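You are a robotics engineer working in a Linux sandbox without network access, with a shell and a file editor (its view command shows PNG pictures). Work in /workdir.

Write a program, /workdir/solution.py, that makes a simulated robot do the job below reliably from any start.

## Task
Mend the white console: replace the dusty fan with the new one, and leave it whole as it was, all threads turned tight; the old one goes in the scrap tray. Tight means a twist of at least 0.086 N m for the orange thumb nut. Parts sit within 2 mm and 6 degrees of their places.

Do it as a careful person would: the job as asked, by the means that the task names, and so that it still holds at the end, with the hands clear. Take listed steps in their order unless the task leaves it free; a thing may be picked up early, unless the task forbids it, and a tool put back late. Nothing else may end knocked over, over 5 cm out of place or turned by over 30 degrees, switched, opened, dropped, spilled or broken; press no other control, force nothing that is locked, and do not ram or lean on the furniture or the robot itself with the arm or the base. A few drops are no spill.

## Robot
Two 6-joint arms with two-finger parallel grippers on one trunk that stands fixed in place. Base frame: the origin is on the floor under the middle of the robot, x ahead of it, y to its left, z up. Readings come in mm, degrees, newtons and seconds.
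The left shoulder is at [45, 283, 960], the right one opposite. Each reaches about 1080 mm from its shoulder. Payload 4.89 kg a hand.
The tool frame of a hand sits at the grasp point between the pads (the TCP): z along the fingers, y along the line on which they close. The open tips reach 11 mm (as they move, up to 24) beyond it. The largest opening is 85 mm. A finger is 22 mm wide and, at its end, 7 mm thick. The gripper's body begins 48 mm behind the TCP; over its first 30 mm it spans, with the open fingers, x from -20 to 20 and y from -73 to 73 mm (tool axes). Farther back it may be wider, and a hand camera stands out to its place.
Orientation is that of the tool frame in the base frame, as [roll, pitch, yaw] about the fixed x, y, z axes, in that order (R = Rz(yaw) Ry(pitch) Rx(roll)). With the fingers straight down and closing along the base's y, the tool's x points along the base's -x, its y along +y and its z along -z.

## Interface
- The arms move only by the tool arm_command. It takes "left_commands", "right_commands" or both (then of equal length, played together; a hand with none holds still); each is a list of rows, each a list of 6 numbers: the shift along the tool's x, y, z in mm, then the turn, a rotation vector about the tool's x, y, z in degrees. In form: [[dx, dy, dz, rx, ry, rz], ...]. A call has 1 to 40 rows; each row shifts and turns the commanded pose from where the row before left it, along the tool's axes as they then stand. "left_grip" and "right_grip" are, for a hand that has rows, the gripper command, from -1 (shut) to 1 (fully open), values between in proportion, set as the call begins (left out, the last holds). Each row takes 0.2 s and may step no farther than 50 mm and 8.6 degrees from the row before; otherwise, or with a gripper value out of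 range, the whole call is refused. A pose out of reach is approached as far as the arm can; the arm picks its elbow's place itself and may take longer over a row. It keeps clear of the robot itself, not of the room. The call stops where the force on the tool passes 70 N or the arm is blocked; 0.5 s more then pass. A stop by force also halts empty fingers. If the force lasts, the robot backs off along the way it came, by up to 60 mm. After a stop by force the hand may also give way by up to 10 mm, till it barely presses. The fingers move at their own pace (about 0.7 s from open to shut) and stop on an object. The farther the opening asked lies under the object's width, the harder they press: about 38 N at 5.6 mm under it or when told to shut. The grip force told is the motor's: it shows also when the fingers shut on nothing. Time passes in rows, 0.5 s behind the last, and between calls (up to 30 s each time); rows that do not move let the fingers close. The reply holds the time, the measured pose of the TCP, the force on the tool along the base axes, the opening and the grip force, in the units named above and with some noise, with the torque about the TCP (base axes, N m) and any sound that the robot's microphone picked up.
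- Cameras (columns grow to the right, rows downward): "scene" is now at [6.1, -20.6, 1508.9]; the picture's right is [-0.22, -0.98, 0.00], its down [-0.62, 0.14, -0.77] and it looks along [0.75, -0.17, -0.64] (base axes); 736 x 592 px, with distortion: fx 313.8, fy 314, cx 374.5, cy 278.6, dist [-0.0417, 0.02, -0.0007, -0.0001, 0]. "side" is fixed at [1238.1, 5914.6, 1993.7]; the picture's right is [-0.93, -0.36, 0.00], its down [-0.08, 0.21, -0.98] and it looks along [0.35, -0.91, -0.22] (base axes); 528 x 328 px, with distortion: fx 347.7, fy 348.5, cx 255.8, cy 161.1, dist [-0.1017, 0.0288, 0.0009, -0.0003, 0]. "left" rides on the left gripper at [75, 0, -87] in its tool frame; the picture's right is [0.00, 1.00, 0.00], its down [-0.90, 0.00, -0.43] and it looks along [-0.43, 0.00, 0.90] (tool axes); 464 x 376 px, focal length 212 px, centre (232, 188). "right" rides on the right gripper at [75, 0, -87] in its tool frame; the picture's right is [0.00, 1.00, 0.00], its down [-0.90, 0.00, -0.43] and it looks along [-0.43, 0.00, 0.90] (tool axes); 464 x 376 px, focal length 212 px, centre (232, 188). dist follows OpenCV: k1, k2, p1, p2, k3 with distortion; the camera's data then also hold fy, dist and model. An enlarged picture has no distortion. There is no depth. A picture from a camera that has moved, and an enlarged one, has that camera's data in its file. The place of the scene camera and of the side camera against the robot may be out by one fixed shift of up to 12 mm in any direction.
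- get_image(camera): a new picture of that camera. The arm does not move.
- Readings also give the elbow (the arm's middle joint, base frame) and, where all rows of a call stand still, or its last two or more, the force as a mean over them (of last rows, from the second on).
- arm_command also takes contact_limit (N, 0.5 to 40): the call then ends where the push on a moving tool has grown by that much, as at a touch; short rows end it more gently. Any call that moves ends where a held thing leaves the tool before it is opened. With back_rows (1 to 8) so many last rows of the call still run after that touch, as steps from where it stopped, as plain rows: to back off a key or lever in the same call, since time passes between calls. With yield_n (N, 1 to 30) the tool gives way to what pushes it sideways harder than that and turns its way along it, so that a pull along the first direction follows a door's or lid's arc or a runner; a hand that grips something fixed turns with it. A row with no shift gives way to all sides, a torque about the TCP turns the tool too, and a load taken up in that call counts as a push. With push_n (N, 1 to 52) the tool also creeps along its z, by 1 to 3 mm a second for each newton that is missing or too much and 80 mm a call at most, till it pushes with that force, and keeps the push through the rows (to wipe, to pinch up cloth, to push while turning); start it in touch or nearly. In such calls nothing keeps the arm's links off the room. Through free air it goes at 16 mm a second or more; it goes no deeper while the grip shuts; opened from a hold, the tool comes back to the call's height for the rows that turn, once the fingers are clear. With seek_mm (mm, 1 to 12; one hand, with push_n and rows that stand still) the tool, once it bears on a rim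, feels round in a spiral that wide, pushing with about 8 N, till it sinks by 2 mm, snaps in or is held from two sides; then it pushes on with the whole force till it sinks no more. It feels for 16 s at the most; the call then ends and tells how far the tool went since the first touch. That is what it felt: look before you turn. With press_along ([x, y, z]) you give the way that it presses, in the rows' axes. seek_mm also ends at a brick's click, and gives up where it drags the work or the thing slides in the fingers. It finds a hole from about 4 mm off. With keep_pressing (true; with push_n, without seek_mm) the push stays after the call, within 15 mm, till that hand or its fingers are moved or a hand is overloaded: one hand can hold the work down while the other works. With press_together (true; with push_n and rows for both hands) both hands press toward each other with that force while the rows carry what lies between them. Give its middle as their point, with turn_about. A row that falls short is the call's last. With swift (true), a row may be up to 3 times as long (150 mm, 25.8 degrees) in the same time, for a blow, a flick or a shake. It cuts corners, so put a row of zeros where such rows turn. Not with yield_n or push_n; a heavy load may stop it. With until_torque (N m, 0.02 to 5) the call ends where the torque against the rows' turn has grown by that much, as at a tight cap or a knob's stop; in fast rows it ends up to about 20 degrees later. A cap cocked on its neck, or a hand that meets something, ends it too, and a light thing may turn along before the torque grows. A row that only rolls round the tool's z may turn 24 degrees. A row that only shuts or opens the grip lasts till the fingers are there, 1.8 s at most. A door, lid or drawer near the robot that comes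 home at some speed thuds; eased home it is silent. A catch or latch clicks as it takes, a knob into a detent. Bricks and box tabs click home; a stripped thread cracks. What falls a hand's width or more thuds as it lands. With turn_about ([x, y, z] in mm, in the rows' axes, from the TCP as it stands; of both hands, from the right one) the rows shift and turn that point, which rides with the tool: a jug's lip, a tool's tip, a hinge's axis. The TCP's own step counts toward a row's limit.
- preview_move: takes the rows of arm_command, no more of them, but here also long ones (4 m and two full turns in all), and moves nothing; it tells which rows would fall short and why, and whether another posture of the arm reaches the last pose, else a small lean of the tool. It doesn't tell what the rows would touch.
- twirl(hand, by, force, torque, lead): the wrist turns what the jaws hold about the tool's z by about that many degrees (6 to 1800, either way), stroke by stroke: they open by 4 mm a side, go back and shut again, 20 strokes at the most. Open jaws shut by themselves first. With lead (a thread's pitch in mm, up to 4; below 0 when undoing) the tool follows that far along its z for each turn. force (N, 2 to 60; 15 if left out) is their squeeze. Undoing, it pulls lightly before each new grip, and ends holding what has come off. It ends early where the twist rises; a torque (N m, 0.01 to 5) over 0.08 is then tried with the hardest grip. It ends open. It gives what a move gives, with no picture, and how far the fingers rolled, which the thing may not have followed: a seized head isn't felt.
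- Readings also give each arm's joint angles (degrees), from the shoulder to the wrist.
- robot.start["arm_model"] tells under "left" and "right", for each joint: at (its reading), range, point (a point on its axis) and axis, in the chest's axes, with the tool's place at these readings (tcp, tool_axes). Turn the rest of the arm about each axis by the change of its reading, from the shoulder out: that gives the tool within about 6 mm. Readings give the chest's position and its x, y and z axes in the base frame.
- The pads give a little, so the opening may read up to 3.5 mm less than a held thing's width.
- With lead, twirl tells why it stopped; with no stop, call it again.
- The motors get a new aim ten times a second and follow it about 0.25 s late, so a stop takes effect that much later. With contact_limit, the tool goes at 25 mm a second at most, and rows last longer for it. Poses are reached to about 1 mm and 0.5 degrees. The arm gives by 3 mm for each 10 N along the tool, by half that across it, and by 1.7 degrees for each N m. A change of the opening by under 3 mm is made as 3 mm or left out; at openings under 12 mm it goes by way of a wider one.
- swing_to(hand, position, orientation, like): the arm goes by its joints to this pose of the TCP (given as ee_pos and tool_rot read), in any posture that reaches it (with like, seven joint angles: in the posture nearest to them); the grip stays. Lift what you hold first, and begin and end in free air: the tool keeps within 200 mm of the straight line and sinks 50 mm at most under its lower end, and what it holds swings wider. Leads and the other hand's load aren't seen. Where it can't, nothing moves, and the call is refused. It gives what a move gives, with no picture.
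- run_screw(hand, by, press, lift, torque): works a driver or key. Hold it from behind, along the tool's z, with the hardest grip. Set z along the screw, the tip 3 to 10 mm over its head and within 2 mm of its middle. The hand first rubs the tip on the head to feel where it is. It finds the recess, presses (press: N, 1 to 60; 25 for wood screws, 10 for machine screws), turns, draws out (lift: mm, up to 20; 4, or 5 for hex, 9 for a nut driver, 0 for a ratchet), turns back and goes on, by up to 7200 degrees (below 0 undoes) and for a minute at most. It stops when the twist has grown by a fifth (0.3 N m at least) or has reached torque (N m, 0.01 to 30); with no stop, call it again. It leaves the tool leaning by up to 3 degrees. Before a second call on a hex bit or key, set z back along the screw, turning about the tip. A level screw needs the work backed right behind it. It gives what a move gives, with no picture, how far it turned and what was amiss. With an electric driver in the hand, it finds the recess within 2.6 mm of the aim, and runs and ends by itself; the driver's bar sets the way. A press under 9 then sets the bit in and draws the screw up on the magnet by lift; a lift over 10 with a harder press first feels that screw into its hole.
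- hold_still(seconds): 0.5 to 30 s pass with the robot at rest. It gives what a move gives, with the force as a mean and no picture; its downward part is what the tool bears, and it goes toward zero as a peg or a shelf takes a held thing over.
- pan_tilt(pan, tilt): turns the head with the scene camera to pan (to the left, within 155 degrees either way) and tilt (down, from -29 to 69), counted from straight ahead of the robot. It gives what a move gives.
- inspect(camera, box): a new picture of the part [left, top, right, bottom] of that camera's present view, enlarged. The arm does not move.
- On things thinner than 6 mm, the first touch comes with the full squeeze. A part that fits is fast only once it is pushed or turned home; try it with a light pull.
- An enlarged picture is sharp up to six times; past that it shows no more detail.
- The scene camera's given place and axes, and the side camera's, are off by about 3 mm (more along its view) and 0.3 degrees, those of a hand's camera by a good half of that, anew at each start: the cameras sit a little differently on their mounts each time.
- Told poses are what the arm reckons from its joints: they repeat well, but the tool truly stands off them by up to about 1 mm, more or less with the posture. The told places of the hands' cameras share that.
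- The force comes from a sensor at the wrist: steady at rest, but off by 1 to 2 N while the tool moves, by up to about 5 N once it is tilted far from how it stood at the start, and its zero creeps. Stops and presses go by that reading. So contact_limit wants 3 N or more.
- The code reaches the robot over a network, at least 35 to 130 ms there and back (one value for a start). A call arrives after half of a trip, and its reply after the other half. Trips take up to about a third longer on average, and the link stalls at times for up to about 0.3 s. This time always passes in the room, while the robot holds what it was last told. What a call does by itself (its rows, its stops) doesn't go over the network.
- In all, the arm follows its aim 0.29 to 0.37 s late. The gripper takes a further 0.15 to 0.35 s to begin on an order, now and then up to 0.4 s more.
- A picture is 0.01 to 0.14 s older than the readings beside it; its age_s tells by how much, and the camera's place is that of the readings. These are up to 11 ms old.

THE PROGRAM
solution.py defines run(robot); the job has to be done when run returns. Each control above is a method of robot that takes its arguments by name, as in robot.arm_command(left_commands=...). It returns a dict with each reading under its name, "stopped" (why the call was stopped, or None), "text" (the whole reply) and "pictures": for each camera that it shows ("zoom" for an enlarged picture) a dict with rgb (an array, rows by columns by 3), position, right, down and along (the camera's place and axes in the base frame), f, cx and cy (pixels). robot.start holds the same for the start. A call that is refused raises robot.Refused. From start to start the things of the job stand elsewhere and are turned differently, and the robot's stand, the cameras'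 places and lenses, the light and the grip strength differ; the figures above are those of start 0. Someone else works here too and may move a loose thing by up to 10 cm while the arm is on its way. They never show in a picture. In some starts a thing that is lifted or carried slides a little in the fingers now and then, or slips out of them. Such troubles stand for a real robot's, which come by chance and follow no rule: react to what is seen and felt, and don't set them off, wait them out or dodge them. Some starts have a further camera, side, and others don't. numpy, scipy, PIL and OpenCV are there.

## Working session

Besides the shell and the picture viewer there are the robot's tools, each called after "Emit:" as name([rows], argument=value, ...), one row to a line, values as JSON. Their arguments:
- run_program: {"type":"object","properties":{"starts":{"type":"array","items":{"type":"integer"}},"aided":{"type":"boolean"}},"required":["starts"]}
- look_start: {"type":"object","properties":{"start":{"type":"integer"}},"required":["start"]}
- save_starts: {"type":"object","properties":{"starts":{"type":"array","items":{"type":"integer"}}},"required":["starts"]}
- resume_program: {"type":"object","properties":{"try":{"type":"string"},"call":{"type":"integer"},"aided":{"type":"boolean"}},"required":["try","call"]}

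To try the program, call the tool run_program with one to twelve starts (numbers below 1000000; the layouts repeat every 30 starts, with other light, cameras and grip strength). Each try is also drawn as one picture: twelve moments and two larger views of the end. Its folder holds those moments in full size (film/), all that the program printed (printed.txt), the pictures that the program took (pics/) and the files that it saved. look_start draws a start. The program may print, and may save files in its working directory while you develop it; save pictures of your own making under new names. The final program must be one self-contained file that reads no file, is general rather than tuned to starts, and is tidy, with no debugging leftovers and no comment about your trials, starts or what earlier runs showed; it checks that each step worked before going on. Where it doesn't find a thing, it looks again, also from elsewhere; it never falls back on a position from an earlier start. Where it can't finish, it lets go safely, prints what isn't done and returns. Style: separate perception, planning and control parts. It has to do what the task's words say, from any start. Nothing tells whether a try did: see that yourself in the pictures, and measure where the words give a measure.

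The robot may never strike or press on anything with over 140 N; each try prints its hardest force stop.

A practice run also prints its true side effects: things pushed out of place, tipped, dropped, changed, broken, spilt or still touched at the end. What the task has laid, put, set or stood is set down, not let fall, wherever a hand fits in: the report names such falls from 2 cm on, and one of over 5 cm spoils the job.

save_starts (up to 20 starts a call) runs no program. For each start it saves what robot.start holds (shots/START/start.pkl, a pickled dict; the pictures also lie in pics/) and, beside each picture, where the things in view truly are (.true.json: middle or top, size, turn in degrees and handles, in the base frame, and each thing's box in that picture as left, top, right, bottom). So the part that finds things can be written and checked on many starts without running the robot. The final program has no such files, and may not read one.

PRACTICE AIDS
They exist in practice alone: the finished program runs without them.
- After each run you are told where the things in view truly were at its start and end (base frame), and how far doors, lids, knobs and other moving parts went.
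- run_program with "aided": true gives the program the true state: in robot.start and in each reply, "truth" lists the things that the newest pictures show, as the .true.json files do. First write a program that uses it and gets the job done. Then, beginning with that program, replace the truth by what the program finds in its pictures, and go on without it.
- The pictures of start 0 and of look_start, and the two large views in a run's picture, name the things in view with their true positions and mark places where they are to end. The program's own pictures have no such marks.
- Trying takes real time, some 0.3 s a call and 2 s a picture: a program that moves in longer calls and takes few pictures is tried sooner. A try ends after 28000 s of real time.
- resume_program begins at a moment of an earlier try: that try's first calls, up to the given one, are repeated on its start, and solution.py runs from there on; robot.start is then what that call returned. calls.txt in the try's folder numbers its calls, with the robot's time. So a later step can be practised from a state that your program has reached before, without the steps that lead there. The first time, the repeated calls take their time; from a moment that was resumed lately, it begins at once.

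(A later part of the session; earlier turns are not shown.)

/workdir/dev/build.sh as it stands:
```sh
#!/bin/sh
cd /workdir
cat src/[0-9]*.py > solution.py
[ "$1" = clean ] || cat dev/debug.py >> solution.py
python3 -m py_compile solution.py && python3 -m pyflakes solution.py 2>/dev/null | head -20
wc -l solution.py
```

```bash
cd /workdir && cat src/20_vision.py src/30_spot.py
```

```text
# ======================================================================================================
# Perception: pictures and fits
# ======================================================================================================

def camera_pose(picture):
    axes = np.column_stack([picture["right"], picture["down"], picture["along"]])
    return pose(picture["position"], axes=Rotation.from_matrix(axes).as_matrix())


def ray_hits_boxes(eye, points, boxes):
    """Which of the points lie behind one of the boxes, seen from the eye."""
    way = points - eye
    way[np.abs(way) < 1e-9] = 1e-9
    hit = np.zeros(points.shape[:-1], bool)
    for low, high in boxes:
        a, b = (low - eye) / way, (high - eye) / way
        enter, leave = np.minimum(a, b).max(-1), np.maximum(a, b).min(-1)
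        hit |= (enter < leave) & (enter < 1) & (leave > 0)
    return hit


class View:
    """A picture with its camera's pose. For a hand's camera, also where the hand stands in its way."""

    def __init__(self, picture, camera=None, tool=None, opening=85.0, balance=1.0):
        self.rgb = (np.asarray(picture["rgb"]) * balance).astype(np.float32)
        self.camera = camera_pose(picture) if camera is None else camera
        self.focal = np.array([picture["f"], picture.get("fy", picture["f"])], float)
        self.centre = np.array([picture["cx"], picture["cy"]], float) - 0.5
        self.dist = picture.get("dist")
        self.tool, self.opening = tool, opening
        self.screens = []   # further things in the way, as a pose and boxes in it

    def behind(self, *screens):
        """The same view with these things in the way."""
        view = copy(self)
        view.screens = list(screens)
        return view

    def project(self, points):
        local = carry(inverse(self.camera), points)
        x, y = np.moveaxis(local[..., :2] / np.maximum(local[..., 2:], 1e-3), -1, 0)
        if self.dist is not None:
            k1, k2, p1, p2, k3 = self.dist
            r = np.minimum(x * x + y * y, 4.0)
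            gain = 1 + r * (k1 + r * (k2 + r * k3))
            x, y = x * gain + 2 * p1 * x * y + p2 * (r + 2 * x * x), y * gain + p1 * (r + 2 * y * y) + 2 * p2 * x * y
        return np.stack([x, y], -1) * self.focal + self.centre

    def pixels_per_mm(self, point):
        return self.focal[0] / max(carry(inverse(self.camera), point)[2], 1.0)

    def pixels_apart(self, a, b):
        return float(np.linalg.norm(self.project(a[:3, 3]) - self.project(b[:3, 3])))

    def shows(self, points, margin=2):
        pixels = self.project(points)
        seen = ((pixels >= margin) & (pixels <= np.array(self.rgb.shape[1::-1]) - 1 - margin)).all(-1)
        hand = [] if self.tool is None else [(self.tool, gripper_boxes(self.opening))]
        for frame, boxes in hand + self.screens:
            back = inverse(frame)
            seen &= ~ray_hits_boxes(carry(back, self.camera[:3, 3]), carry(back, points), boxes)
        return seen

    def box_round(self, points):
        """A part of the picture that holds the points, of the picture's own shape and a sixth of its size at least."""
        size = np.array(self.rgb.shape[1::-1])
        pixels = np.clip(self.project(points), 0, size)
        half = size / 2 * np.clip((np.ptp(pixels, axis=0) / size).max(), 1 / 6, 1)
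        middle = np.clip((pixels.min(0) + pixels.max(0)) / 2, half, size - half)
        return [int(value) for value in np.r_[middle - half, middle + half]]

    def sample(self, pixels):
        pixels = np.clip(pixels, -1e4, 1e4).astype(np.float32)
        return cv2.remap(self.rgb, pixels[..., 0], pixels[..., 1], cv2.INTER_LINEAR, borderMode=cv2.BORDER_REPLICATE)

    def colours(self, points):
        """The colours of those of the points that are in sight."""
        return self.sample(self.project(points)[None])[0][self.shows(points)]

    def from_above(self, plane, half, grain):
        """The plane as a square picture, rows along its y and columns along its x, and where that is in sight."""
        steps = np.arange(-round(half / grain), round(half / grain) + 1) * grain
        points = carry(plane, np.stack([*np.meshgrid(steps, steps), np.zeros((len(steps),) * 2)], -1))
        stride = max(1, len(steps) // 100)
        seen = self.shows(points[::stride, ::stride]).astype(np.uint8)
        seen = cv2.erode(cv2.resize(seen, points.shape[:2], interpolation=cv2.INTER_NEAREST), np.ones((3, 3)))
        return self.sample(self.project(points)), seen > 0


def search(view, kind, plane, reach, yaws, count=3):
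    """The poses on a plane, within reach of its origin, at which the picture's edges run most like the kind's."""
    shape = kind.shape[np.abs(kind.shape[:, 2] - kind.face) < 2]
    shape = shape[np.unique(np.linspace(0, len(shape) - 1, 160).astype(int))]
    grain = max(kind.grain, reach / 200)
    rim = int(np.linalg.norm(shape[:, :2], axis=1).max() / grain) + 2
    image, seen = view.from_above(plane @ pose((0, 0, kind.face)), reach + rim * grain, grain)
    image = cv2.GaussianBlur(16 * np.sqrt(image), (0, 0), 0.8)
    dx, dy = cv2.Sobel(image, cv2.CV_32F, 1, 0) / 8, cv2.Sobel(image, cv2.CV_32F, 0, 1) / 8
    channel = np.array(kind.channel, np.float32)
    gx, gy = dx @ channel, dy @ channel
    xx, xy, yy = (dx * dx).mean(-1), (dx * dy).mean(-1), (dy * dy).mean(-1)
    likeness = {}
    for index, angle in enumerate(np.arange(16) * np.pi / 8):
        c, s = np.cos(angle), np.sin(angle)
        likeness[1, index] = np.maximum((c * gx + s * gy) / np.sqrt(gx * gx + gy * gy + 4), 0) ** 3
        likeness[0, index] = ((c * c * xx + 2 * c * s * xy + s * s * yy) / (xx + yy + 4)) ** 3
    likeness = {key: np.where(seen, value, 0.2).astype(np.float32) for key, value in likeness.items()}
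    size = image.shape[0] - 2 * rim
    best, best_yaw = np.full((size, size), -1.0, np.float32), np.zeros((size, size))
    for yaw in yaws:
        score = np.zeros((size, size), np.float32)
        for x, y, _, nx, ny, _, sign, _ in spun(shape, yaw):
            index = round(np.arctan2(ny, nx) * 8 / np.pi + (8 if sign < 0 else 0)) % 16
            row, column = rim + round(y / grain), rim + round(x / grain)
            score += likeness[int(sign != 0), index][row:row + size, column:column + size]
        best_yaw[score > best] = yaw
        best = np.maximum(best, score)
    found = []
    for _ in range(count):
        row, column = np.unravel_index(best.argmax(), best.shape)
        if best[row, column] < 0:
            break
        x, y = (np.array([column, row]) - (size - 1) / 2) * grain
        found.append(plane @ pose((x, y, 0), best_yaw[row, column]))
        cv2.circle(best, (int(column), int(row)), int(4 / grain), -1.0, -1)
    return found


def match_edges(view, kind, place, span):
    """For each point of the shape in sight, the nearest strong edge of the picture within span mm across it.

    Gives the points, the edges' pixels, the normals in the picture and weights that are 0 where none is found.
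    """
    points, normals = carry(place, kind.shape[:, :3]), kind.shape[:, 3:6] @ place[:3, :3].T
    facing = ((view.camera[:3, 3] - points) * normals).sum(1)
    seen = view.shows(points, margin=4) & (facing * kind.shape[:, 7] >= 0)
    points, normals, signs = points[seen], normals[seen], kind.shape[seen, 6:7]
    if not len(points):
        return kind.shape[seen, :3], np.zeros((0, 2)), np.zeros((0, 2)), np.zeros(0)
    pixels = view.project(points)
    along = view.project(points + 0.1 * np.cross(place[:3, 2], normals)) - pixels
    along /= np.linalg.norm(along, axis=1, keepdims=True)
    across = along[:, ::-1] * [1, -1]
    across *= np.sign(((view.project(points + 0.1 * normals) - pixels) * across).sum(1, keepdims=True))
    reach = max(span * view.pixels_per_mm(place[:3, 3]), 1.5)
    sigma = max(1.2, 2 * kind.blur * view.pixels_per_mm(place[:3, 3]))
    offsets = np.arange(-np.ceil(2 * reach + 3 * sigma), np.ceil(2 * reach + 3 * sigma) + 1) / 2
    line = pixels[:, None] + offsets[:, None] * across[:, None]
    profile = sum(view.sample(line + side * along[:, None]) for side in (-1.2, 0, 1.2)) / 3
    slope = cv2.GaussianBlur(np.gradient(profile, 0.5, axis=1), (2 * int(2.5 * sigma) + 1, 1), sigma) * sigma / 1.2
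    strength = np.where(signs == 0, np.sqrt((slope ** 2).mean(-1)), signs * (slope @ np.array(kind.channel)))
    middle = strength[:, 1:-1]
    peak = (middle >= strength[:, :-2]) & (middle > strength[:, 2:]) & (np.abs(offsets[1:-1]) <= reach)
    merit = np.where(peak, np.sqrt(np.maximum(middle, 0)) * np.exp(-(offsets[1:-1] / reach) ** 2), 0)
    rows, index = np.arange(len(points)), merit.argmax(1) + 1
    before, top, after = (strength[rows, index + k] for k in (-1, 0, 1))
    offset = offsets[index] + 0.25 * (before - after) / np.minimum(before - 2 * top + after, -1e-6)
    contrast = top / (1.0 + 0.015 * profile[rows, index].mean(-1))
    weights = np.where(merit.max(1) > 0, np.clip(contrast - 0.6, 0, 2) / 2, 0)
    return kind.shape[seen, :3], pixels + np.clip(offset, -reach, reach)[:, None] * across, across, weights


def solve(misfit, state, slack, rounds=3):
    """Robust least squares. misfit gives residuals and weights; slack is how far each unknown may stray from 0."""
    for _ in range(rounds):
        residual, weights = misfit(state)
        if weights.sum() < 5:
            break
        jacobian = np.column_stack([(misfit(state + 1e-3 * unit)[0] - residual) / 1e-3 for unit in np.eye(len(state))])
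        scale = max(1.5 * np.median(np.abs(residual[weights > 0])), 0.25)
        weights = weights * np.maximum(1 - (residual / (3.5 * scale)) ** 2, 0) ** 2 / (2 * scale) ** 2
        normal = jacobian.T @ (weights[:, None] * jacobian) + np.diag(1 / slack ** 2)
        state = state - np.linalg.solve(normal, jacobian.T @ (weights * residual) + state / slack ** 2)
    return state


def edge_misfit(views, matches, place):
    residuals = [((view.project(carry(place, points)) - pixels) * across).sum(1)
                 for view, (points, pixels, across, _) in zip(views, matches)]
    return np.concatenate(residuals), np.concatenate([match[3] for match in matches])


@dataclass
class Fit:
    place: np.ndarray
    quality: float      # the share of the points in sight that lie on an edge
    seen: float         # the share of the points that are in sight

    @property
    def merit(self):
        return self.quality * min(1.0, self.seen / 0.25)


LYING = np.array([10, 10, 0.05, 0.05, 0.05, 10])    # the slack of a thing on a known face
FREE = np.array([10, 10, 5.0, 5.0, 5.0, 10])
TILTED = np.array([10, 10, 8.0, 15.0, 15.0, 10])
HELD = np.array([10, 10, 3.0, 0.3, 3.0, 10])        # between the pads it can tilt about its y alone


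def fit(views, kind, guess, slack, spans=(2.0, 1.4, 1.0, 0.7, 0.5)):
    """Draws a guessed pose onto the edges in the pictures."""
    state = np.zeros(6)
    for span in spans:
        matches = [match_edges(view, kind, guess @ twist(state), span) for view in views]
        state = solve(lambda s: edge_misfit(views, matches, guess @ twist(s)), state, slack)
    place = guess @ twist(state)
    residual, weights = edge_misfit(views, matches, place)
    near = max(0.7, 0.25 * views[0].pixels_per_mm(place[:3, 3]))
    quality = (np.minimum(2 * weights, 1) * (np.abs(residual) < near)).sum() / max(len(weights), 1)
    return Fit(place, float(quality), len(weights) / len(views) / len(kind.shape))


def calibrate(views, places, top):
    """The error of the camera's told pose, as a pose in the camera's frame, and the console's true pose.

    The views show the closed console at different turns of the wrist, places are its poses as each view
    has them, and top is the height of its top as felt by the fingers.
    """
    told = [view.camera for view in views]
    console = at_height(levelled(places[0]), top)
    slack = np.array([3, 3, 3, 0.25, 0.25, 0.25, 10, 10, 0.02, 0.1, 0.1, 5])

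    def placed(state):
        for view, camera in zip(views, told):
            view.camera = camera @ twist(state[:6])
        return console @ twist(state[6:])

    matches = [match_edges(view, CLOSED_CONSOLE, place, 0.6) for view, place in zip(views, places)]
    state = solve(lambda s: edge_misfit(views, matches, placed(s)), np.zeros(12), slack, rounds=15)
    return twist(state[:6]), placed(state)


def locate(view, kind, guesses, reach, swing, slack, count=3):
    """Fits of a thing that lies within reach and swing of one of the guessed poses, best first."""
    step = min(np.degrees(2 * max(kind.grain, reach / 150) / kind.radius), 8.0)
    steps = int(min(swing, kind.period / 2) / step + 0.5)
    fits = [fit([view], kind, start, slack) for guess in guesses
            for start in search(view, kind, guess, reach, np.arange(-steps, steps + 1) * step, count)]
    return sorted(fits, key=lambda f: -f.merit)
# ======================================================================================================
# Perception: finding things from afar
# ======================================================================================================

def console_pattern(half, grain, yaw):
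    """How bright the closed console and the mat round it are in red, seen from above, and where that holds."""
    steps = np.arange(-round(half / grain), round(half / grain) + 1) * grain
    points = carry(pose(yaw=-yaw), np.stack([*np.meshgrid(steps, steps), np.zeros((len(steps),) * 2)], -1))
    u, v = np.abs(points[..., 0]), np.abs(points[..., 1])
    pattern = np.select([(u < 32) & (v < 8), (u < 52) & (v > 15) & (v < 57), (u > 77) & (u < 113) & (v < 70),
                         (u < 125) & (v < 90)], [0.2, 0.65, 0.7, 1.0], 0.55)
    return cv2.GaussianBlur(pattern.astype(np.float32), (0, 0), 0.8), ((u < 135) & (v < 100)).astype(np.float32)


def spot_console(view, plane, reach, grain=4.0):
    """How much (up to 1) the likeliest place within reach of a plane's origin looks like the console, and its pose."""
    half = CONSOLE.radius + 15
    image, seen = view.from_above(plane, reach + half, grain)
    red, seen = cv2.GaussianBlur(image[..., 0] / 255, (0, 0), 0.8) * seen, seen.astype(np.float32)
    best = (0.0, plane)
    for yaw in range(0, 180, 3):
        pattern, mask = console_pattern(half, grain, yaw)
        area, a, aa, b, bb, ab = (cv2.matchTemplate(first, second * mask, cv2.TM_CCORR) for first, second in (
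            (seen, 1), (red, 1), (red * red, 1), (seen, pattern), (seen, pattern * pattern), (red, pattern)))
        area = np.maximum(area, 1)
        spread = (aa - a * a / area + 1e-3 * area) * (bb - b * b / area + 1e-3 * area)
        score = (ab - a * b / area) / np.sqrt(np.maximum(spread, 1e-6)) * np.minimum(area / mask.sum() / 0.8, 1)
        row, column = np.unravel_index(score.argmax(), score.shape)
        if score[row, column] > best[0]:
            x, y = (np.array([column, row]) - (len(score) - 1) / 2) * grain
            best = (float(score[row, column]), plane @ pose((x, y, 0), yaw))
    return best


def white_balance(view, console):
    """The gains of red, green and blue that make the console's top a light grey."""
    return 205 / np.percentile(view.colours(carry(console, box((0, 0), (72, 80), 0)[:, :3])), 70, axis=0)


def tint(colours):
    """Colours without their brightness."""
    return colours / (colours.sum(-1, keepdims=True) + 15)


def is_blue(colours):
    return tint(colours)[..., 2] - tint(colours)[..., 0] > 0.12


def is_brown(colours):
    return (tint(colours)[..., 0] - tint(colours)[..., 2] > 0.03) & (tint(colours)[..., 0] < 0.48)


def is_orange(colours):
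    red, green, blue = np.moveaxis(tint(colours), -1, 0)
    return (red > 0.44) & (green - blue > 0.1 * (red - blue)) & (green - blue < 0.6 * (red - blue))


def is_red(colours):
    return (tint(colours)[..., 0] > 0.46) & ~is_orange(colours)


def is_grey(colours):
    return np.ptp(tint(colours), axis=-1) < 0.08


@dataclass(eq=False)
class Part:
    """One thing of the job."""
    name: str
    kind: Kind
    colour: object          # a test that the colours at the marks pass
    marks: np.ndarray
    seat: np.ndarray = None     # its pose in the console
    rim: float = 0.0            # the height over the seat at which it meets what guides it
    push: float = 10.0          # the force in N that takes it home
    place: np.ndarray = None    # where it was last seen, laid or held
    seated: bool = False
    dropped: bool = False

    def has_colour(self, view, place):
        colours = view.colours(carry(place, self.marks[:, :3]))
        return len(colours) > 0 and self.colour(colours).mean() > 0.5

    def best_of(self, view, fits):
        """The first of the fits that is good and has the right colour, or None."""
        return next((f for f in fits if f.merit >= self.kind.good and self.has_colour(view, f.place)), None)


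class Ground:
    """A map, in the console's frame, of where the mat and the bench are seen to be bare."""
    HALF, GRAIN = 640.0, 4.0

    def __init__(self):
        steps = np.arange(-self.HALF, self.HALF + 1, self.GRAIN)
        self.xy = np.stack(np.meshgrid(steps, steps), -1)
        self.bare = {level: np.zeros(self.xy.shape[:2], bool) for level in (BOARD_TOP, BENCH_TOP)}

    def plain(self, view, console, level):
        """The colours at a level, and where they are near, in sight and without an edge."""
        image, seen = view.from_above(raised(console, level), self.HALF, self.GRAIN / 2)
        image = cv2.GaussianBlur(image, (0, 0), 1.2)
        slope = np.hypot(*np.gradient(16 * np.sqrt(image), axis=(0, 1))).max(-1)
        near = np.linalg.norm(carry(inverse(console), view.camera[:3, 3])[:2] - self.xy, axis=-1) < 400
        return image[::2, ::2], cv2.erode((seen & (slope < 3)).astype(np.uint8), np.ones((2, 2)))[::2, ::2] * near

    def add(self, view, console):
        view = view.behind(*view.screens, (console, CONSOLE_BODY))
        colours, plain = self.plain(view, console, BOARD_TOP)
        mat = cv2.morphologyEx(plain * is_blue(colours), cv2.MORPH_OPEN, np.ones((5, 5)))
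        colours, plain = self.plain(view, console, BENCH_TOP)
        pale = plain * is_grey(colours) * (colours.mean(-1) > 110) * (self.xy[..., 1] < CONSOLE.half[1] + 30)
        _, patches = cv2.connectedComponents(cv2.morphologyEx(pale, cv2.MORPH_OPEN, np.ones((5, 5))))
        beside_mat = np.bincount(patches[cv2.dilate(mat, np.ones((13, 13))) > 0], minlength=patches.max() + 1)
        self.bare[BOARD_TOP] |= mat > 0
        self.bare[BENCH_TOP] |= (patches > 0) & (beside_mat[patches] > 20)
```

```bash
cd /workdir && cat src/40_plan.py src/50_arm.py; cat dev/debug.py; cat dev/resume.py; cat dev/lg dev/full
```

```text
# ======================================================================================================
# Planning
# ======================================================================================================

DOWN = pose(axes=np.diag([-1.0, 1.0, -1.0]))    # the tool over a frame: fingers down, closing along its y
TRAVEL = 50.0           # the TCP's height over the console's top on its way from place to place
OVERVIEW = 160.0        # the same for pictures of the whole mat
WIDE_OPEN = 85.0
WRIST_STOP = 168.0      # the last joint is used up to this far either way
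THREAD_PITCH = 0.7


class Reach:
    """What an arm reaches with the fingers about straight down."""
    LINKS, WRIST, SIDE_STEP, HAND = 817.0, 100.0, 134.0, 242.0

    def __init__(self, start, side):
        self.foot = np.array(start["chest position"]) + np.array(start["arm_model"][side]["point"][0])

    def outward(self, frame):
        way = (frame[:3, 3] - self.foot) * [1, 1, 0]
        return way / np.linalg.norm(way)

    def spare(self, tool):
        """How much farther out the hand could go."""
        wrist = carry(tool, (0, 0, -self.HAND)) - self.foot
        level = np.sqrt(max(self.LINKS ** 2 - wrist[2] ** 2, 0))
        return float(np.hypot(level + self.WRIST, self.SIDE_STEP) - np.linalg.norm(wrist[:2]))

    def drawn_in(self, tool, spare=8.0):
        """The pose, brought as much nearer as the arm needs."""
        return pose(self.outward(tool) * min(self.spare(tool) - spare, 0)) @ tool

    def leaned(self, tool, pivot, spare=4.0):
        """The pose, leaned back about a point by as much as the arm needs."""
        axis = np.cross(self.outward(tool), UP)
        for angle in range(25):
            leaning = pose(pivot) @ twist(np.r_[0, 0, 0, axis * angle]) @ pose(-pivot) @ tool
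            if self.spare(leaning) >= spare:
                return leaning
        return None


def opening_for(kind):
    return kind.grip_width + 11


def grasp_of(kind):
    """The tool's pose in the frame of the thing that it holds."""
    return pose((0, 0, kind.grip_floor + 1 + tip_reach(kind.grip_width))) @ DOWN


def outline(kind, place):
    """Points on the upper edges of a thing."""
    return carry(place, box((0, 0), kind.half, kind.face, spacing=4)[:, :3])


def clearance(tool, opening, points):
    """How near the hand comes to any of the points."""
    local = carry(inverse(tool), points)[:, None]
    boxes = gripper_boxes(opening)
    return float(np.linalg.norm(np.maximum(np.maximum(boxes[:, 0] - local, local - boxes[:, 1]), 0), axis=-1).min())


def best_grasp(kind, place, yaw, obstacles):
    """Of the poses that a lying thing could have, the one to take it by: with room for the hand, with both
    fingers equally high, and near a yaw."""
    def merit(option):
        room = min(clearance(option @ grasp_of(kind), opening_for(kind), obstacles), 8)
        return room - 15 * abs(option[2, 1]) - abs(wrap(yaw_of(option) - yaw)) / 60

    if kind is NUT:
        return max((pose(place[:3, 3], yaw + turn) for turn in (0, 45, -45, 90, -90)), key=merit)
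    return max((place @ pose(yaw=turn) for turn in range(0, 360, kind.period)), key=merit)


def parking_spot(ground, console, reach, kind, things, margin):
    """The bare spot nearest to the robot with room for a thing and the hand, away from the other things."""
    half = max(kind.half[0] + margin, 26)
    points = carry(console, np.dstack([ground.xy, np.zeros(ground.xy.shape[:2])]))
    free = np.ones(points.shape[:2], bool)
    for other, place in things:
        room = 22 if other is FAN else 8
        free &= (np.abs(carry(inverse(place), points)[..., :2]) > np.add(other.half, room)).any(-1)
    obstacles = np.vstack([outline(other, place) for other, place in things])
    options = []
    for level, bare in ground.bare.items():
        fits = cv2.erode((bare & free).astype(np.uint8), np.ones((2 * round(half / ground.GRAIN) + 1,) * 2)) > 0
        costs = np.linalg.norm((points[fits] - reach.foot)[:, :2], axis=1) + (200 if level == BENCH_TOP else 0)
        options += [(cost, *xy, level) for cost, xy in zip(costs, ground.xy[fits])]
    for _, *spot in sorted(options):
        tool = console @ pose(spot) @ grasp_of(kind)
        if (reach.spare(at_height(tool, console[2, 3] + TRAVEL)) > 15
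                and clearance(tool, opening_for(kind), obstacles) > 12):
            return console @ pose(spot)
    return None


def parking_plan(ground, console, reach, kinds, things):
    """A spot for each of the kinds, as roomy as can be had, or None."""
    for margin in (16, 8, 4, 0):
        taken = list(things)
        for kind in kinds:
            spot = parking_spot(ground, console, reach, kind, taken, margin)
            if spot is None:
                break
            taken.append((kind, spot))
        else:
            return [spot for _, spot in taken[len(things):]]
    return None


def pose_in_tray(tray, held, reach, yaw, obstacles):
    """The tool's pose that lays the held fan on the tray's floor, with most room and least lean."""
    options = []
    for x, y, turn in product((0, -7, 7, -14, 14), (0, -6, 6, -12, 12), QUARTERS):
        place = tray @ pose((x, y, TRAY_FLOOR), turn)
        above = reach.leaned(raised(place @ inverse(held), 30), place[:3, 3] + 30 * UP)
        if above is not None:
            tool = raised(above, -30)
            room = min(clearance(tool, FAN.grip_width + 6, obstacles), 5)
            options.append((room - tilt_of(tool) / 2 - np.hypot(x, y) / 20 - abs(wrap(yaw_of(place) - yaw)) / 90, tool))
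    return max(options, key=lambda option: option[0])[1] if options else None


def rows_between(start, end):
    """Rows of arm_command that lead straight from one pose to another."""
    shift, turn = end[:3, 3] - start[:3, 3], untwist(inverse(start) @ end)[3:]
    count = int(max(np.linalg.norm(shift) / 48, np.linalg.norm(turn) / 8.4)) + 1
    frames = [pose(shift * k / count) @ start @ twist(np.r_[0, 0, 0, turn * k / count]) for k in range(count + 1)]
    return [untwist(inverse(a) @ b) for a, b in zip(frames, frames[1:])]


def roll_rows(angle, advance=0.0, step=24.0):
    """Rows that roll the tool about its z, while it goes on along it."""
    count = max(1, int(np.ceil(abs(angle) / step)))
    return [np.array([0, 0, advance, 0, 0, angle]) / count] * count


def spiral(step, rings):
    """Offsets round the origin, nearest first."""
    return [(ring * step * np.cos(angle), ring * step * np.sin(angle), 0) for ring in range(rings + 1)
            for angle in np.linspace(0, 2 * np.pi, max(1, 6 * ring), endpoint=False)]


# ======================================================================================================
# Control
# ======================================================================================================

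class Mishap(Exception):
    """A step went wrong in a way that another attempt may mend."""


class Unfinished(Exception):
    """The job cannot go on."""


STILL = np.zeros(6)


class Arm:
    """One arm with its gripper and its camera."""

    def __init__(self, robot, side):
        self.robot, self.side = robot, side
        self.reach = Reach(robot.start, side)
        self.note(robot.start)
        self.first_picture = robot.start["pictures"][side]
        self.mount = inverse(self.tool) @ camera_pose(self.first_picture)
        self.camera_error, self.balance = np.eye(4), 1.0
        self.load, self.held = None, None   # the part in the fingers, and its pose in the tool's frame

    def note(self, reply):
        def reading(name):
            return np.array(reply[f"{self.side}_{name}"], float)

        self.tool = pose(reading("ee_pos"), axes=Rotation.from_euler("xyz", reading("tool_rot"), degrees=True).as_matrix())
        self.torque = reading("ft_torque")[2]
        self.width, self.wrist = float(reading("width")), reading("joint angles")[-1]
        self.stopped = reply["stopped"]

    def play(self, rows, opening=None, **options):
        """Plays rows and tells whether they ran to their end. Raises Mishap if the part in the fingers is lost."""
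        if opening is not None:
            options[f"{self.side}_grip"] = float(np.clip(2 * opening / WIDE_OPEN - 1, -1, 1))
        for first in range(0, len(rows), 40):
            options[f"{self.side}_commands"] = [[float(value) for value in row] for row in rows[first:first + 40]]
            self.note(self.robot.arm_command(**options))
            if self.stopped:
                break
        if self.load and self.width < self.load.kind.grip_width - 5:
            lost, self.load = self.load, None
            lost.place, lost.seated, lost.dropped = self.tool @ self.held, False, True
            raise Mishap(f"the {lost.name} slipped out of the fingers")
        return not self.stopped

    def move(self, *stops, opening=None):
        """Goes through the poses in free air."""
        stops = [self.tool, *stops]
        rows = [row for start, end in zip(stops, stops[1:]) for row in rows_between(start, end)]
        if not self.play(rows, opening) or np.linalg.norm((self.tool - stops[-1])[:3, 3]) > 6:
            self.play([STILL] * 3)
            raise Mishap("the arm did not get to where it was sent")

    def travel(self, target, height, opening=None):
        """Goes up to a height, across, and down to the target."""
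        height = max(height, target[2, 3])
        above = self.reach.drawn_in(at_height(target, height), 4)
        if self.tool[2, 3] < height - 3 and apart(self.tool, target) > 3:
            self.move(self.reach.drawn_in(at_height(self.tool, height), 4))
        self.untangle(above)
        self.move(*([above] if apart(self.tool, target) > 3 and height > target[2, 3] else []), target, opening=opening)

    def wrist_at(self, target):
        """The angle that the last joint would have at the target, if it turned the short way."""
        before, after = self.reach.outward(self.tool), self.reach.outward(target)
        swing = np.degrees(np.arctan2(np.cross(before, after)[2], before @ after))
        return self.wrist + swing + wrap(yaw_of(self.tool) - yaw_of(target))

    def untangle(self, target):
        """Rolls the hand on the spot where the turn to the target is long or would pass the wrist's stop."""
        turn = wrap(yaw_of(self.tool) - yaw_of(target))
        if abs(self.wrist_at(target)) > WRIST_STOP + 4:
            turn -= np.copysign(360, self.wrist_at(target))
        if abs(turn) > 100:
            self.roll_to(np.clip(self.wrist + turn, -WRIST_STOP, WRIST_STOP))

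    def roll_to(self, wrist):
        self.play(roll_rows(wrist - self.wrist))

    def settle(self, target, tolerance):
        """Works the last tenths of a millimetre out of the pose. The joints stick, so each try takes a run-up."""
        for _ in range(3):
            error = untwist(inverse(self.tool) @ target)
            if np.hypot(*error[:2]) < tolerance and abs(error[5]) < tolerance:
                return
            outward = self.reach.outward(self.tool)
            away = twist(np.r_[self.tool[:3, :3].T @ (3 * np.cross(UP, outward) - 3 * outward + UP), 0, 0, 1])
            self.play([untwist(away), STILL, untwist(inverse(away) @ twist(error * [0.5, 0.5, 0, 0, 0, 0.5]))])

    def advance(self, distance, limit, way=(0, 0, 1)):
        """Goes slowly along a way in the tool's axes, and tells whether a push of limit N stopped the hand."""
        count = int(abs(distance) / 4) + 1
        return not self.play([np.r_[way, 0, 0, 0] * distance / count] * count, contact_limit=limit)

    def feel(self, distance, limit=4.0):
        """Goes down slowly, or up for a distance under 0, and tells whether something stopped the hand."""
        return self.advance(distance, limit, self.tool[:3, :3].T @ -UP)

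    def feel_down_to(self, height, limit=4.0):
        return self.feel(self.tool[2, 3] - height, limit)

    def grip(self, part):
        self.play([STILL], opening=0)
        if not -3.5 < self.width - part.kind.grip_width < 2:
            self.play([STILL], opening=opening_for(part.kind))
            raise Mishap(f"the fingers did not get hold of the {part.name}")
        self.load, self.held = part, inverse(self.tool) @ part.place
        self.held[1, 3] = 0

    def release(self, room=8.0):
        part, self.load = self.load, None
        self.play([STILL], opening=part.kind.grip_width + room)

    def view_of(self, picture):
        camera = camera_pose(picture)
        view = View(picture, camera @ self.camera_error, camera @ inverse(self.mount), self.width, self.balance)
        view.screens = [(view.tool @ self.held, self.load.kind.body)] if self.load else []
        return view

    def look(self, points=None):
        """A new picture, enlarged round the points if there are any."""
        if points is None:
            return self.view_of(self.robot.get_image(camera=self.side)["pictures"][self.side])
        box = View(self.first_picture, self.tool @ self.mount @ self.camera_error).box_round(points)
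        return self.view_of(self.robot.inspect(camera=self.side, box=box)["pictures"]["zoom"])




# ---- development only
import pickle as _pk, os as _os, traceback as _tb, time as _time
_log = open("log.txt", "w", buffering=1); _n = [0]; _t = [0]; _calls = [0]
np.set_printoptions(precision=2, suppress=True, linewidth=200)
def _S(T): return '%s y%.2f t%.2f' % (T[:3, 3], yaw_of(T), tilt_of(T))
_J = [None]; _seen = set()
def _C(T):
    j = _J[0]
    return _S(T if j is None or j.console is None else inverse(j.console) @ T)
def L(*a): print(*a, file=_log)
class _Robot:
    def __init__(s, r): s.r = r; s.start = r.start; s.Refused = r.Refused
    def __getattr__(s, n):
        f = getattr(s.r, n)
        def call(**k):
            rep = f(**k); _calls[0] += 1
            if 't' in rep: _t[0] = rep['t']
            if 'right_ee_pos' in rep:
                rows = k.get('right_commands', [])
                T = pose(rep['right_ee_pos'], axes=Rotation.from_euler('xyz', rep['right_tool_rot'], degrees=True).as_matrix())
                extra = [l for l in rep['text'].split('\n') if not l.startswith(('t:', 'left_', 'right_', 'chest', 'head pan', 'stopped in row', 'left joints', 'right joints'))]
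                L('  #%d t%.0f %s n%d %s' % (_calls[0], rep['t'], '' if n == 'arm_command' else n, len(rows), {a[-6:]: round(b, 2) for a, b in k.items() if not isinstance(b, (list, str))}),
                  _C(T @ DOWN), 'j%.0f' % rep['right_joint angles'][-1], 'F', rep['right_contact_force'], 'Tz', rep['right_ft_torque'][2], 'w', rep['right_width'], rep['right_finger_force'], (rep['stopped'] or '').replace('(right hand): ','').replace('the force on the tool changed by as much as was asked','touch').split('; the commanded')[0][:150], *extra)
            for x in rep.get('truth') or []:
                if 'centre' in x and any(w in x['name'] for w in ('fan', 'nut', 'guard', 'filter', 'tray', 'white')):
                    key = (x['name'], tuple(x['centre']), x.get('yaw'), x.get('tilt'))
                    if key not in _seen:
                        _seen.add(key); j = _J[0]
                        T = pose((*x['centre'][:2], x['foot_top_z'][0]), x.get('yaw') or 0)
                        L('      TRUE', x['name'], _C(T), 'tilt', x.get('tilt'), {a: b for a, b in x.items() if a not in ('name', 'centre', 'yaw', 'tilt', 'foot_top_z', 'size', 'box')})
            return rep
        return call
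_look = Arm.look
def look(self, points=None):
    v = _look(self, points); _n[0] += 1; v.n = _n[0]
    j = _J[0]
    _pk.dump(dict(v.__dict__, rgb=np.clip(v.rgb, 0, 255).astype(np.uint8), console=j.console, held=self.held, load=self.load and self.load.name), open('v%03d.pkl' % v.n, 'wb'))
    L('  #%d view %d%s' % (_calls[0], v.n, '' if points is None else ' zoom'))
    return v
Arm.look = look
_locate = locate
_names = {id(globals()[n]): n for n in 'HATCH FILTER GUARD FAN NUT TRAY CONSOLE CLOSED_CONSOLE'.split()}
def locate(view, kind, guesses, *a, **k):
    t = _time.process_time(); fs = _locate(view, kind, guesses, *a, **k)
    if not fs: L('    fit none'); return fs
    _pk.dump((getattr(view, 'n', 0), _names[id(kind)], guesses, a, k, [(f.place, f.quality, f.seen) for f in fs], view.screens), open('fits.pkl', 'ab'))
    L('    fit v%d %s' % (getattr(view, 'n', 0), _names[id(kind)]), _C(fs[0].place), 'vs guess', untwist(inverse(guesses[0]) @ fs[0].place), 'q', [round(f.merit, 2) for f in fs[:4]], 'seen %.2f' % fs[0].seen, '%.1fs' % (_time.process_time() - t))
    return fs
def _trace(name):
    f = getattr(Job, name)
    def g(self, *a, **k):
        L('%s %s t%.0f #%d' % (name, ' '.join(x.name for x in a if isinstance(x, Part)), _t[0], _calls[0]))
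        try: r = f(self, *a, **k)
        except (Mishap, Unfinished) as e:
            L('!!', name, type(e).__name__, e); raise
        if name == 'measure_console': L('   console', _S(self.console), 'cam', untwist(self.arm.camera_error), 'bal', self.arm.balance)
        if name == 'survey': L('   ', [(p.name, _C(s)) for p, s in self.spots.items()], _C(self.tray.place), _C(self.new_fan.place))
        if name in ('measure_held', 'close_on'): L('    held', untwist(grasp_of(self.arm.load.kind) @ self.arm.held))
        return r
    setattr(Job, name, g)
for _name in 'find_console measure_console survey find take close_on measure_held set_down take_out lay_aside scrap lower_into_seat put_in unscrew screw_on tighten check let_go'.split():
    if hasattr(Job, _name): _trace(_name)
_init = Job.__init__
def _i(self, robot): _J[0] = self; _init(self, robot)
Job.__init__ = _i
_steps = Job.steps
_RESUME = None; _EXPERIMENT = None
_PF = ('seat', 'place', 'seated', 'dropped')
def _state(j):
    a = j.arm; ix = lambda p: None if p is None else j.parts.index(p)
    st = j.robot.start
    start = {k: v for k, v in st.items() if k not in ('pictures', 'truth')}
    start['pictures'] = {'right': dict(st['pictures']['right'], rgb=np.zeros(np.shape(st['pictures']['right']['rgb']), np.uint8))}
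    return dict(call=_calls[0], start=start, console=j.console, spots={ix(p): s for p, s in j.spots.items()}, parts=[{k: getattr(p, k) for k in _PF} for p in j.parts],
                arm=dict(camera_error=a.camera_error, balance=a.balance, held=a.held), load=ix(a.load))
def _restore(j, s):
    j.console = s['console']; j.spots = {j.parts[i]: v for i, v in s['spots'].items()}
    for p, d in zip(j.parts, s['parts']): p.__dict__.update(d)
    j.arm.__dict__.update(s['arm']); j.arm.load = None if s['load'] is None else j.parts[s['load']]
def steps(self):
    out = []
    def wrapped(i, f):
        def g(*a):
            if not _os.path.exists('state%02d.pkl' % i):
                _pk.dump(dict(_state(self), step=i), open('state%02d.pkl' % i, 'wb')); L('STEP %d call %d' % (i, _calls[0]))
            return f(*a)
        return g
    out = [(s[0], wrapped(i, s[1]), *s[2:]) for i, s in enumerate(_steps(self))]
    if _RESUME:
        _restore(self, _RESUME); self.arm.note(self.robot.r.start); out = out[_RESUME['step']:_RESUME.get('end')]
    if _EXPERIMENT: return [('experiment', _EXPERIMENT, self)]
    return out
Job.steps = steps
_run = run
def run(robot):
    r = _Robot(robot)
    if _RESUME: r.start = _RESUME['start']; _calls[0] = _RESUME['call']
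    try: _run(r)
    except Exception: _tb.print_exc(); _tb.print_exc(file=_log)
    print('time', _t[0], 'calls', _calls[0], 'views', _n[0])
"""resume.py RUN STEP [END] [experiment file]: builds solution.py to go on from that step"""
import sys,glob,pickle,zlib,base64,subprocess,os
os.chdir('/workdir'); subprocess.run(['dev/build.sh'])
d=glob.glob(f'runs/{sys.argv[1]}*')[0]
s=pickle.load(open(f'{d}/state{int(sys.argv[2]):02d}.pkl','rb'))
rest=sys.argv[3:]
if rest and rest[0].isdigit(): s['end']=int(rest.pop(0))
with open('solution.py','a') as f:
    f.write('\nimport zlib as _z, base64 as _b\n_RESUME = _pk.loads(_z.decompress(_b.b64decode(%r)))\n'%base64.b64encode(zlib.compress(pickle.dumps(s))))
    if rest: f.write(open(rest[0]).read())
print('try',os.path.basename(d),'call',s['call'])
#!/bin/sh
# lg RUN [pattern-from] [n]: key lines of a log
sed -e "s/ right joints allow[^]]*\]//; s/ left joints allow[^]]*\]//" /workdir/runs/$1*/log.txt | grep -v "TRUE\|view [0-9]" | grep -v "^  #" | cut -c1-${2:-190}
#!/bin/sh
# full RUN from-pattern to-pattern [width]
sed -e "s/ right joints allow[^]]*\]//; s/ left joints allow[^]]*\]//" /workdir/runs/$1*/log.txt | awk "/$2/,/$3/" | grep -v "view [0-9]" | cut -c1-${4:-170}
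```

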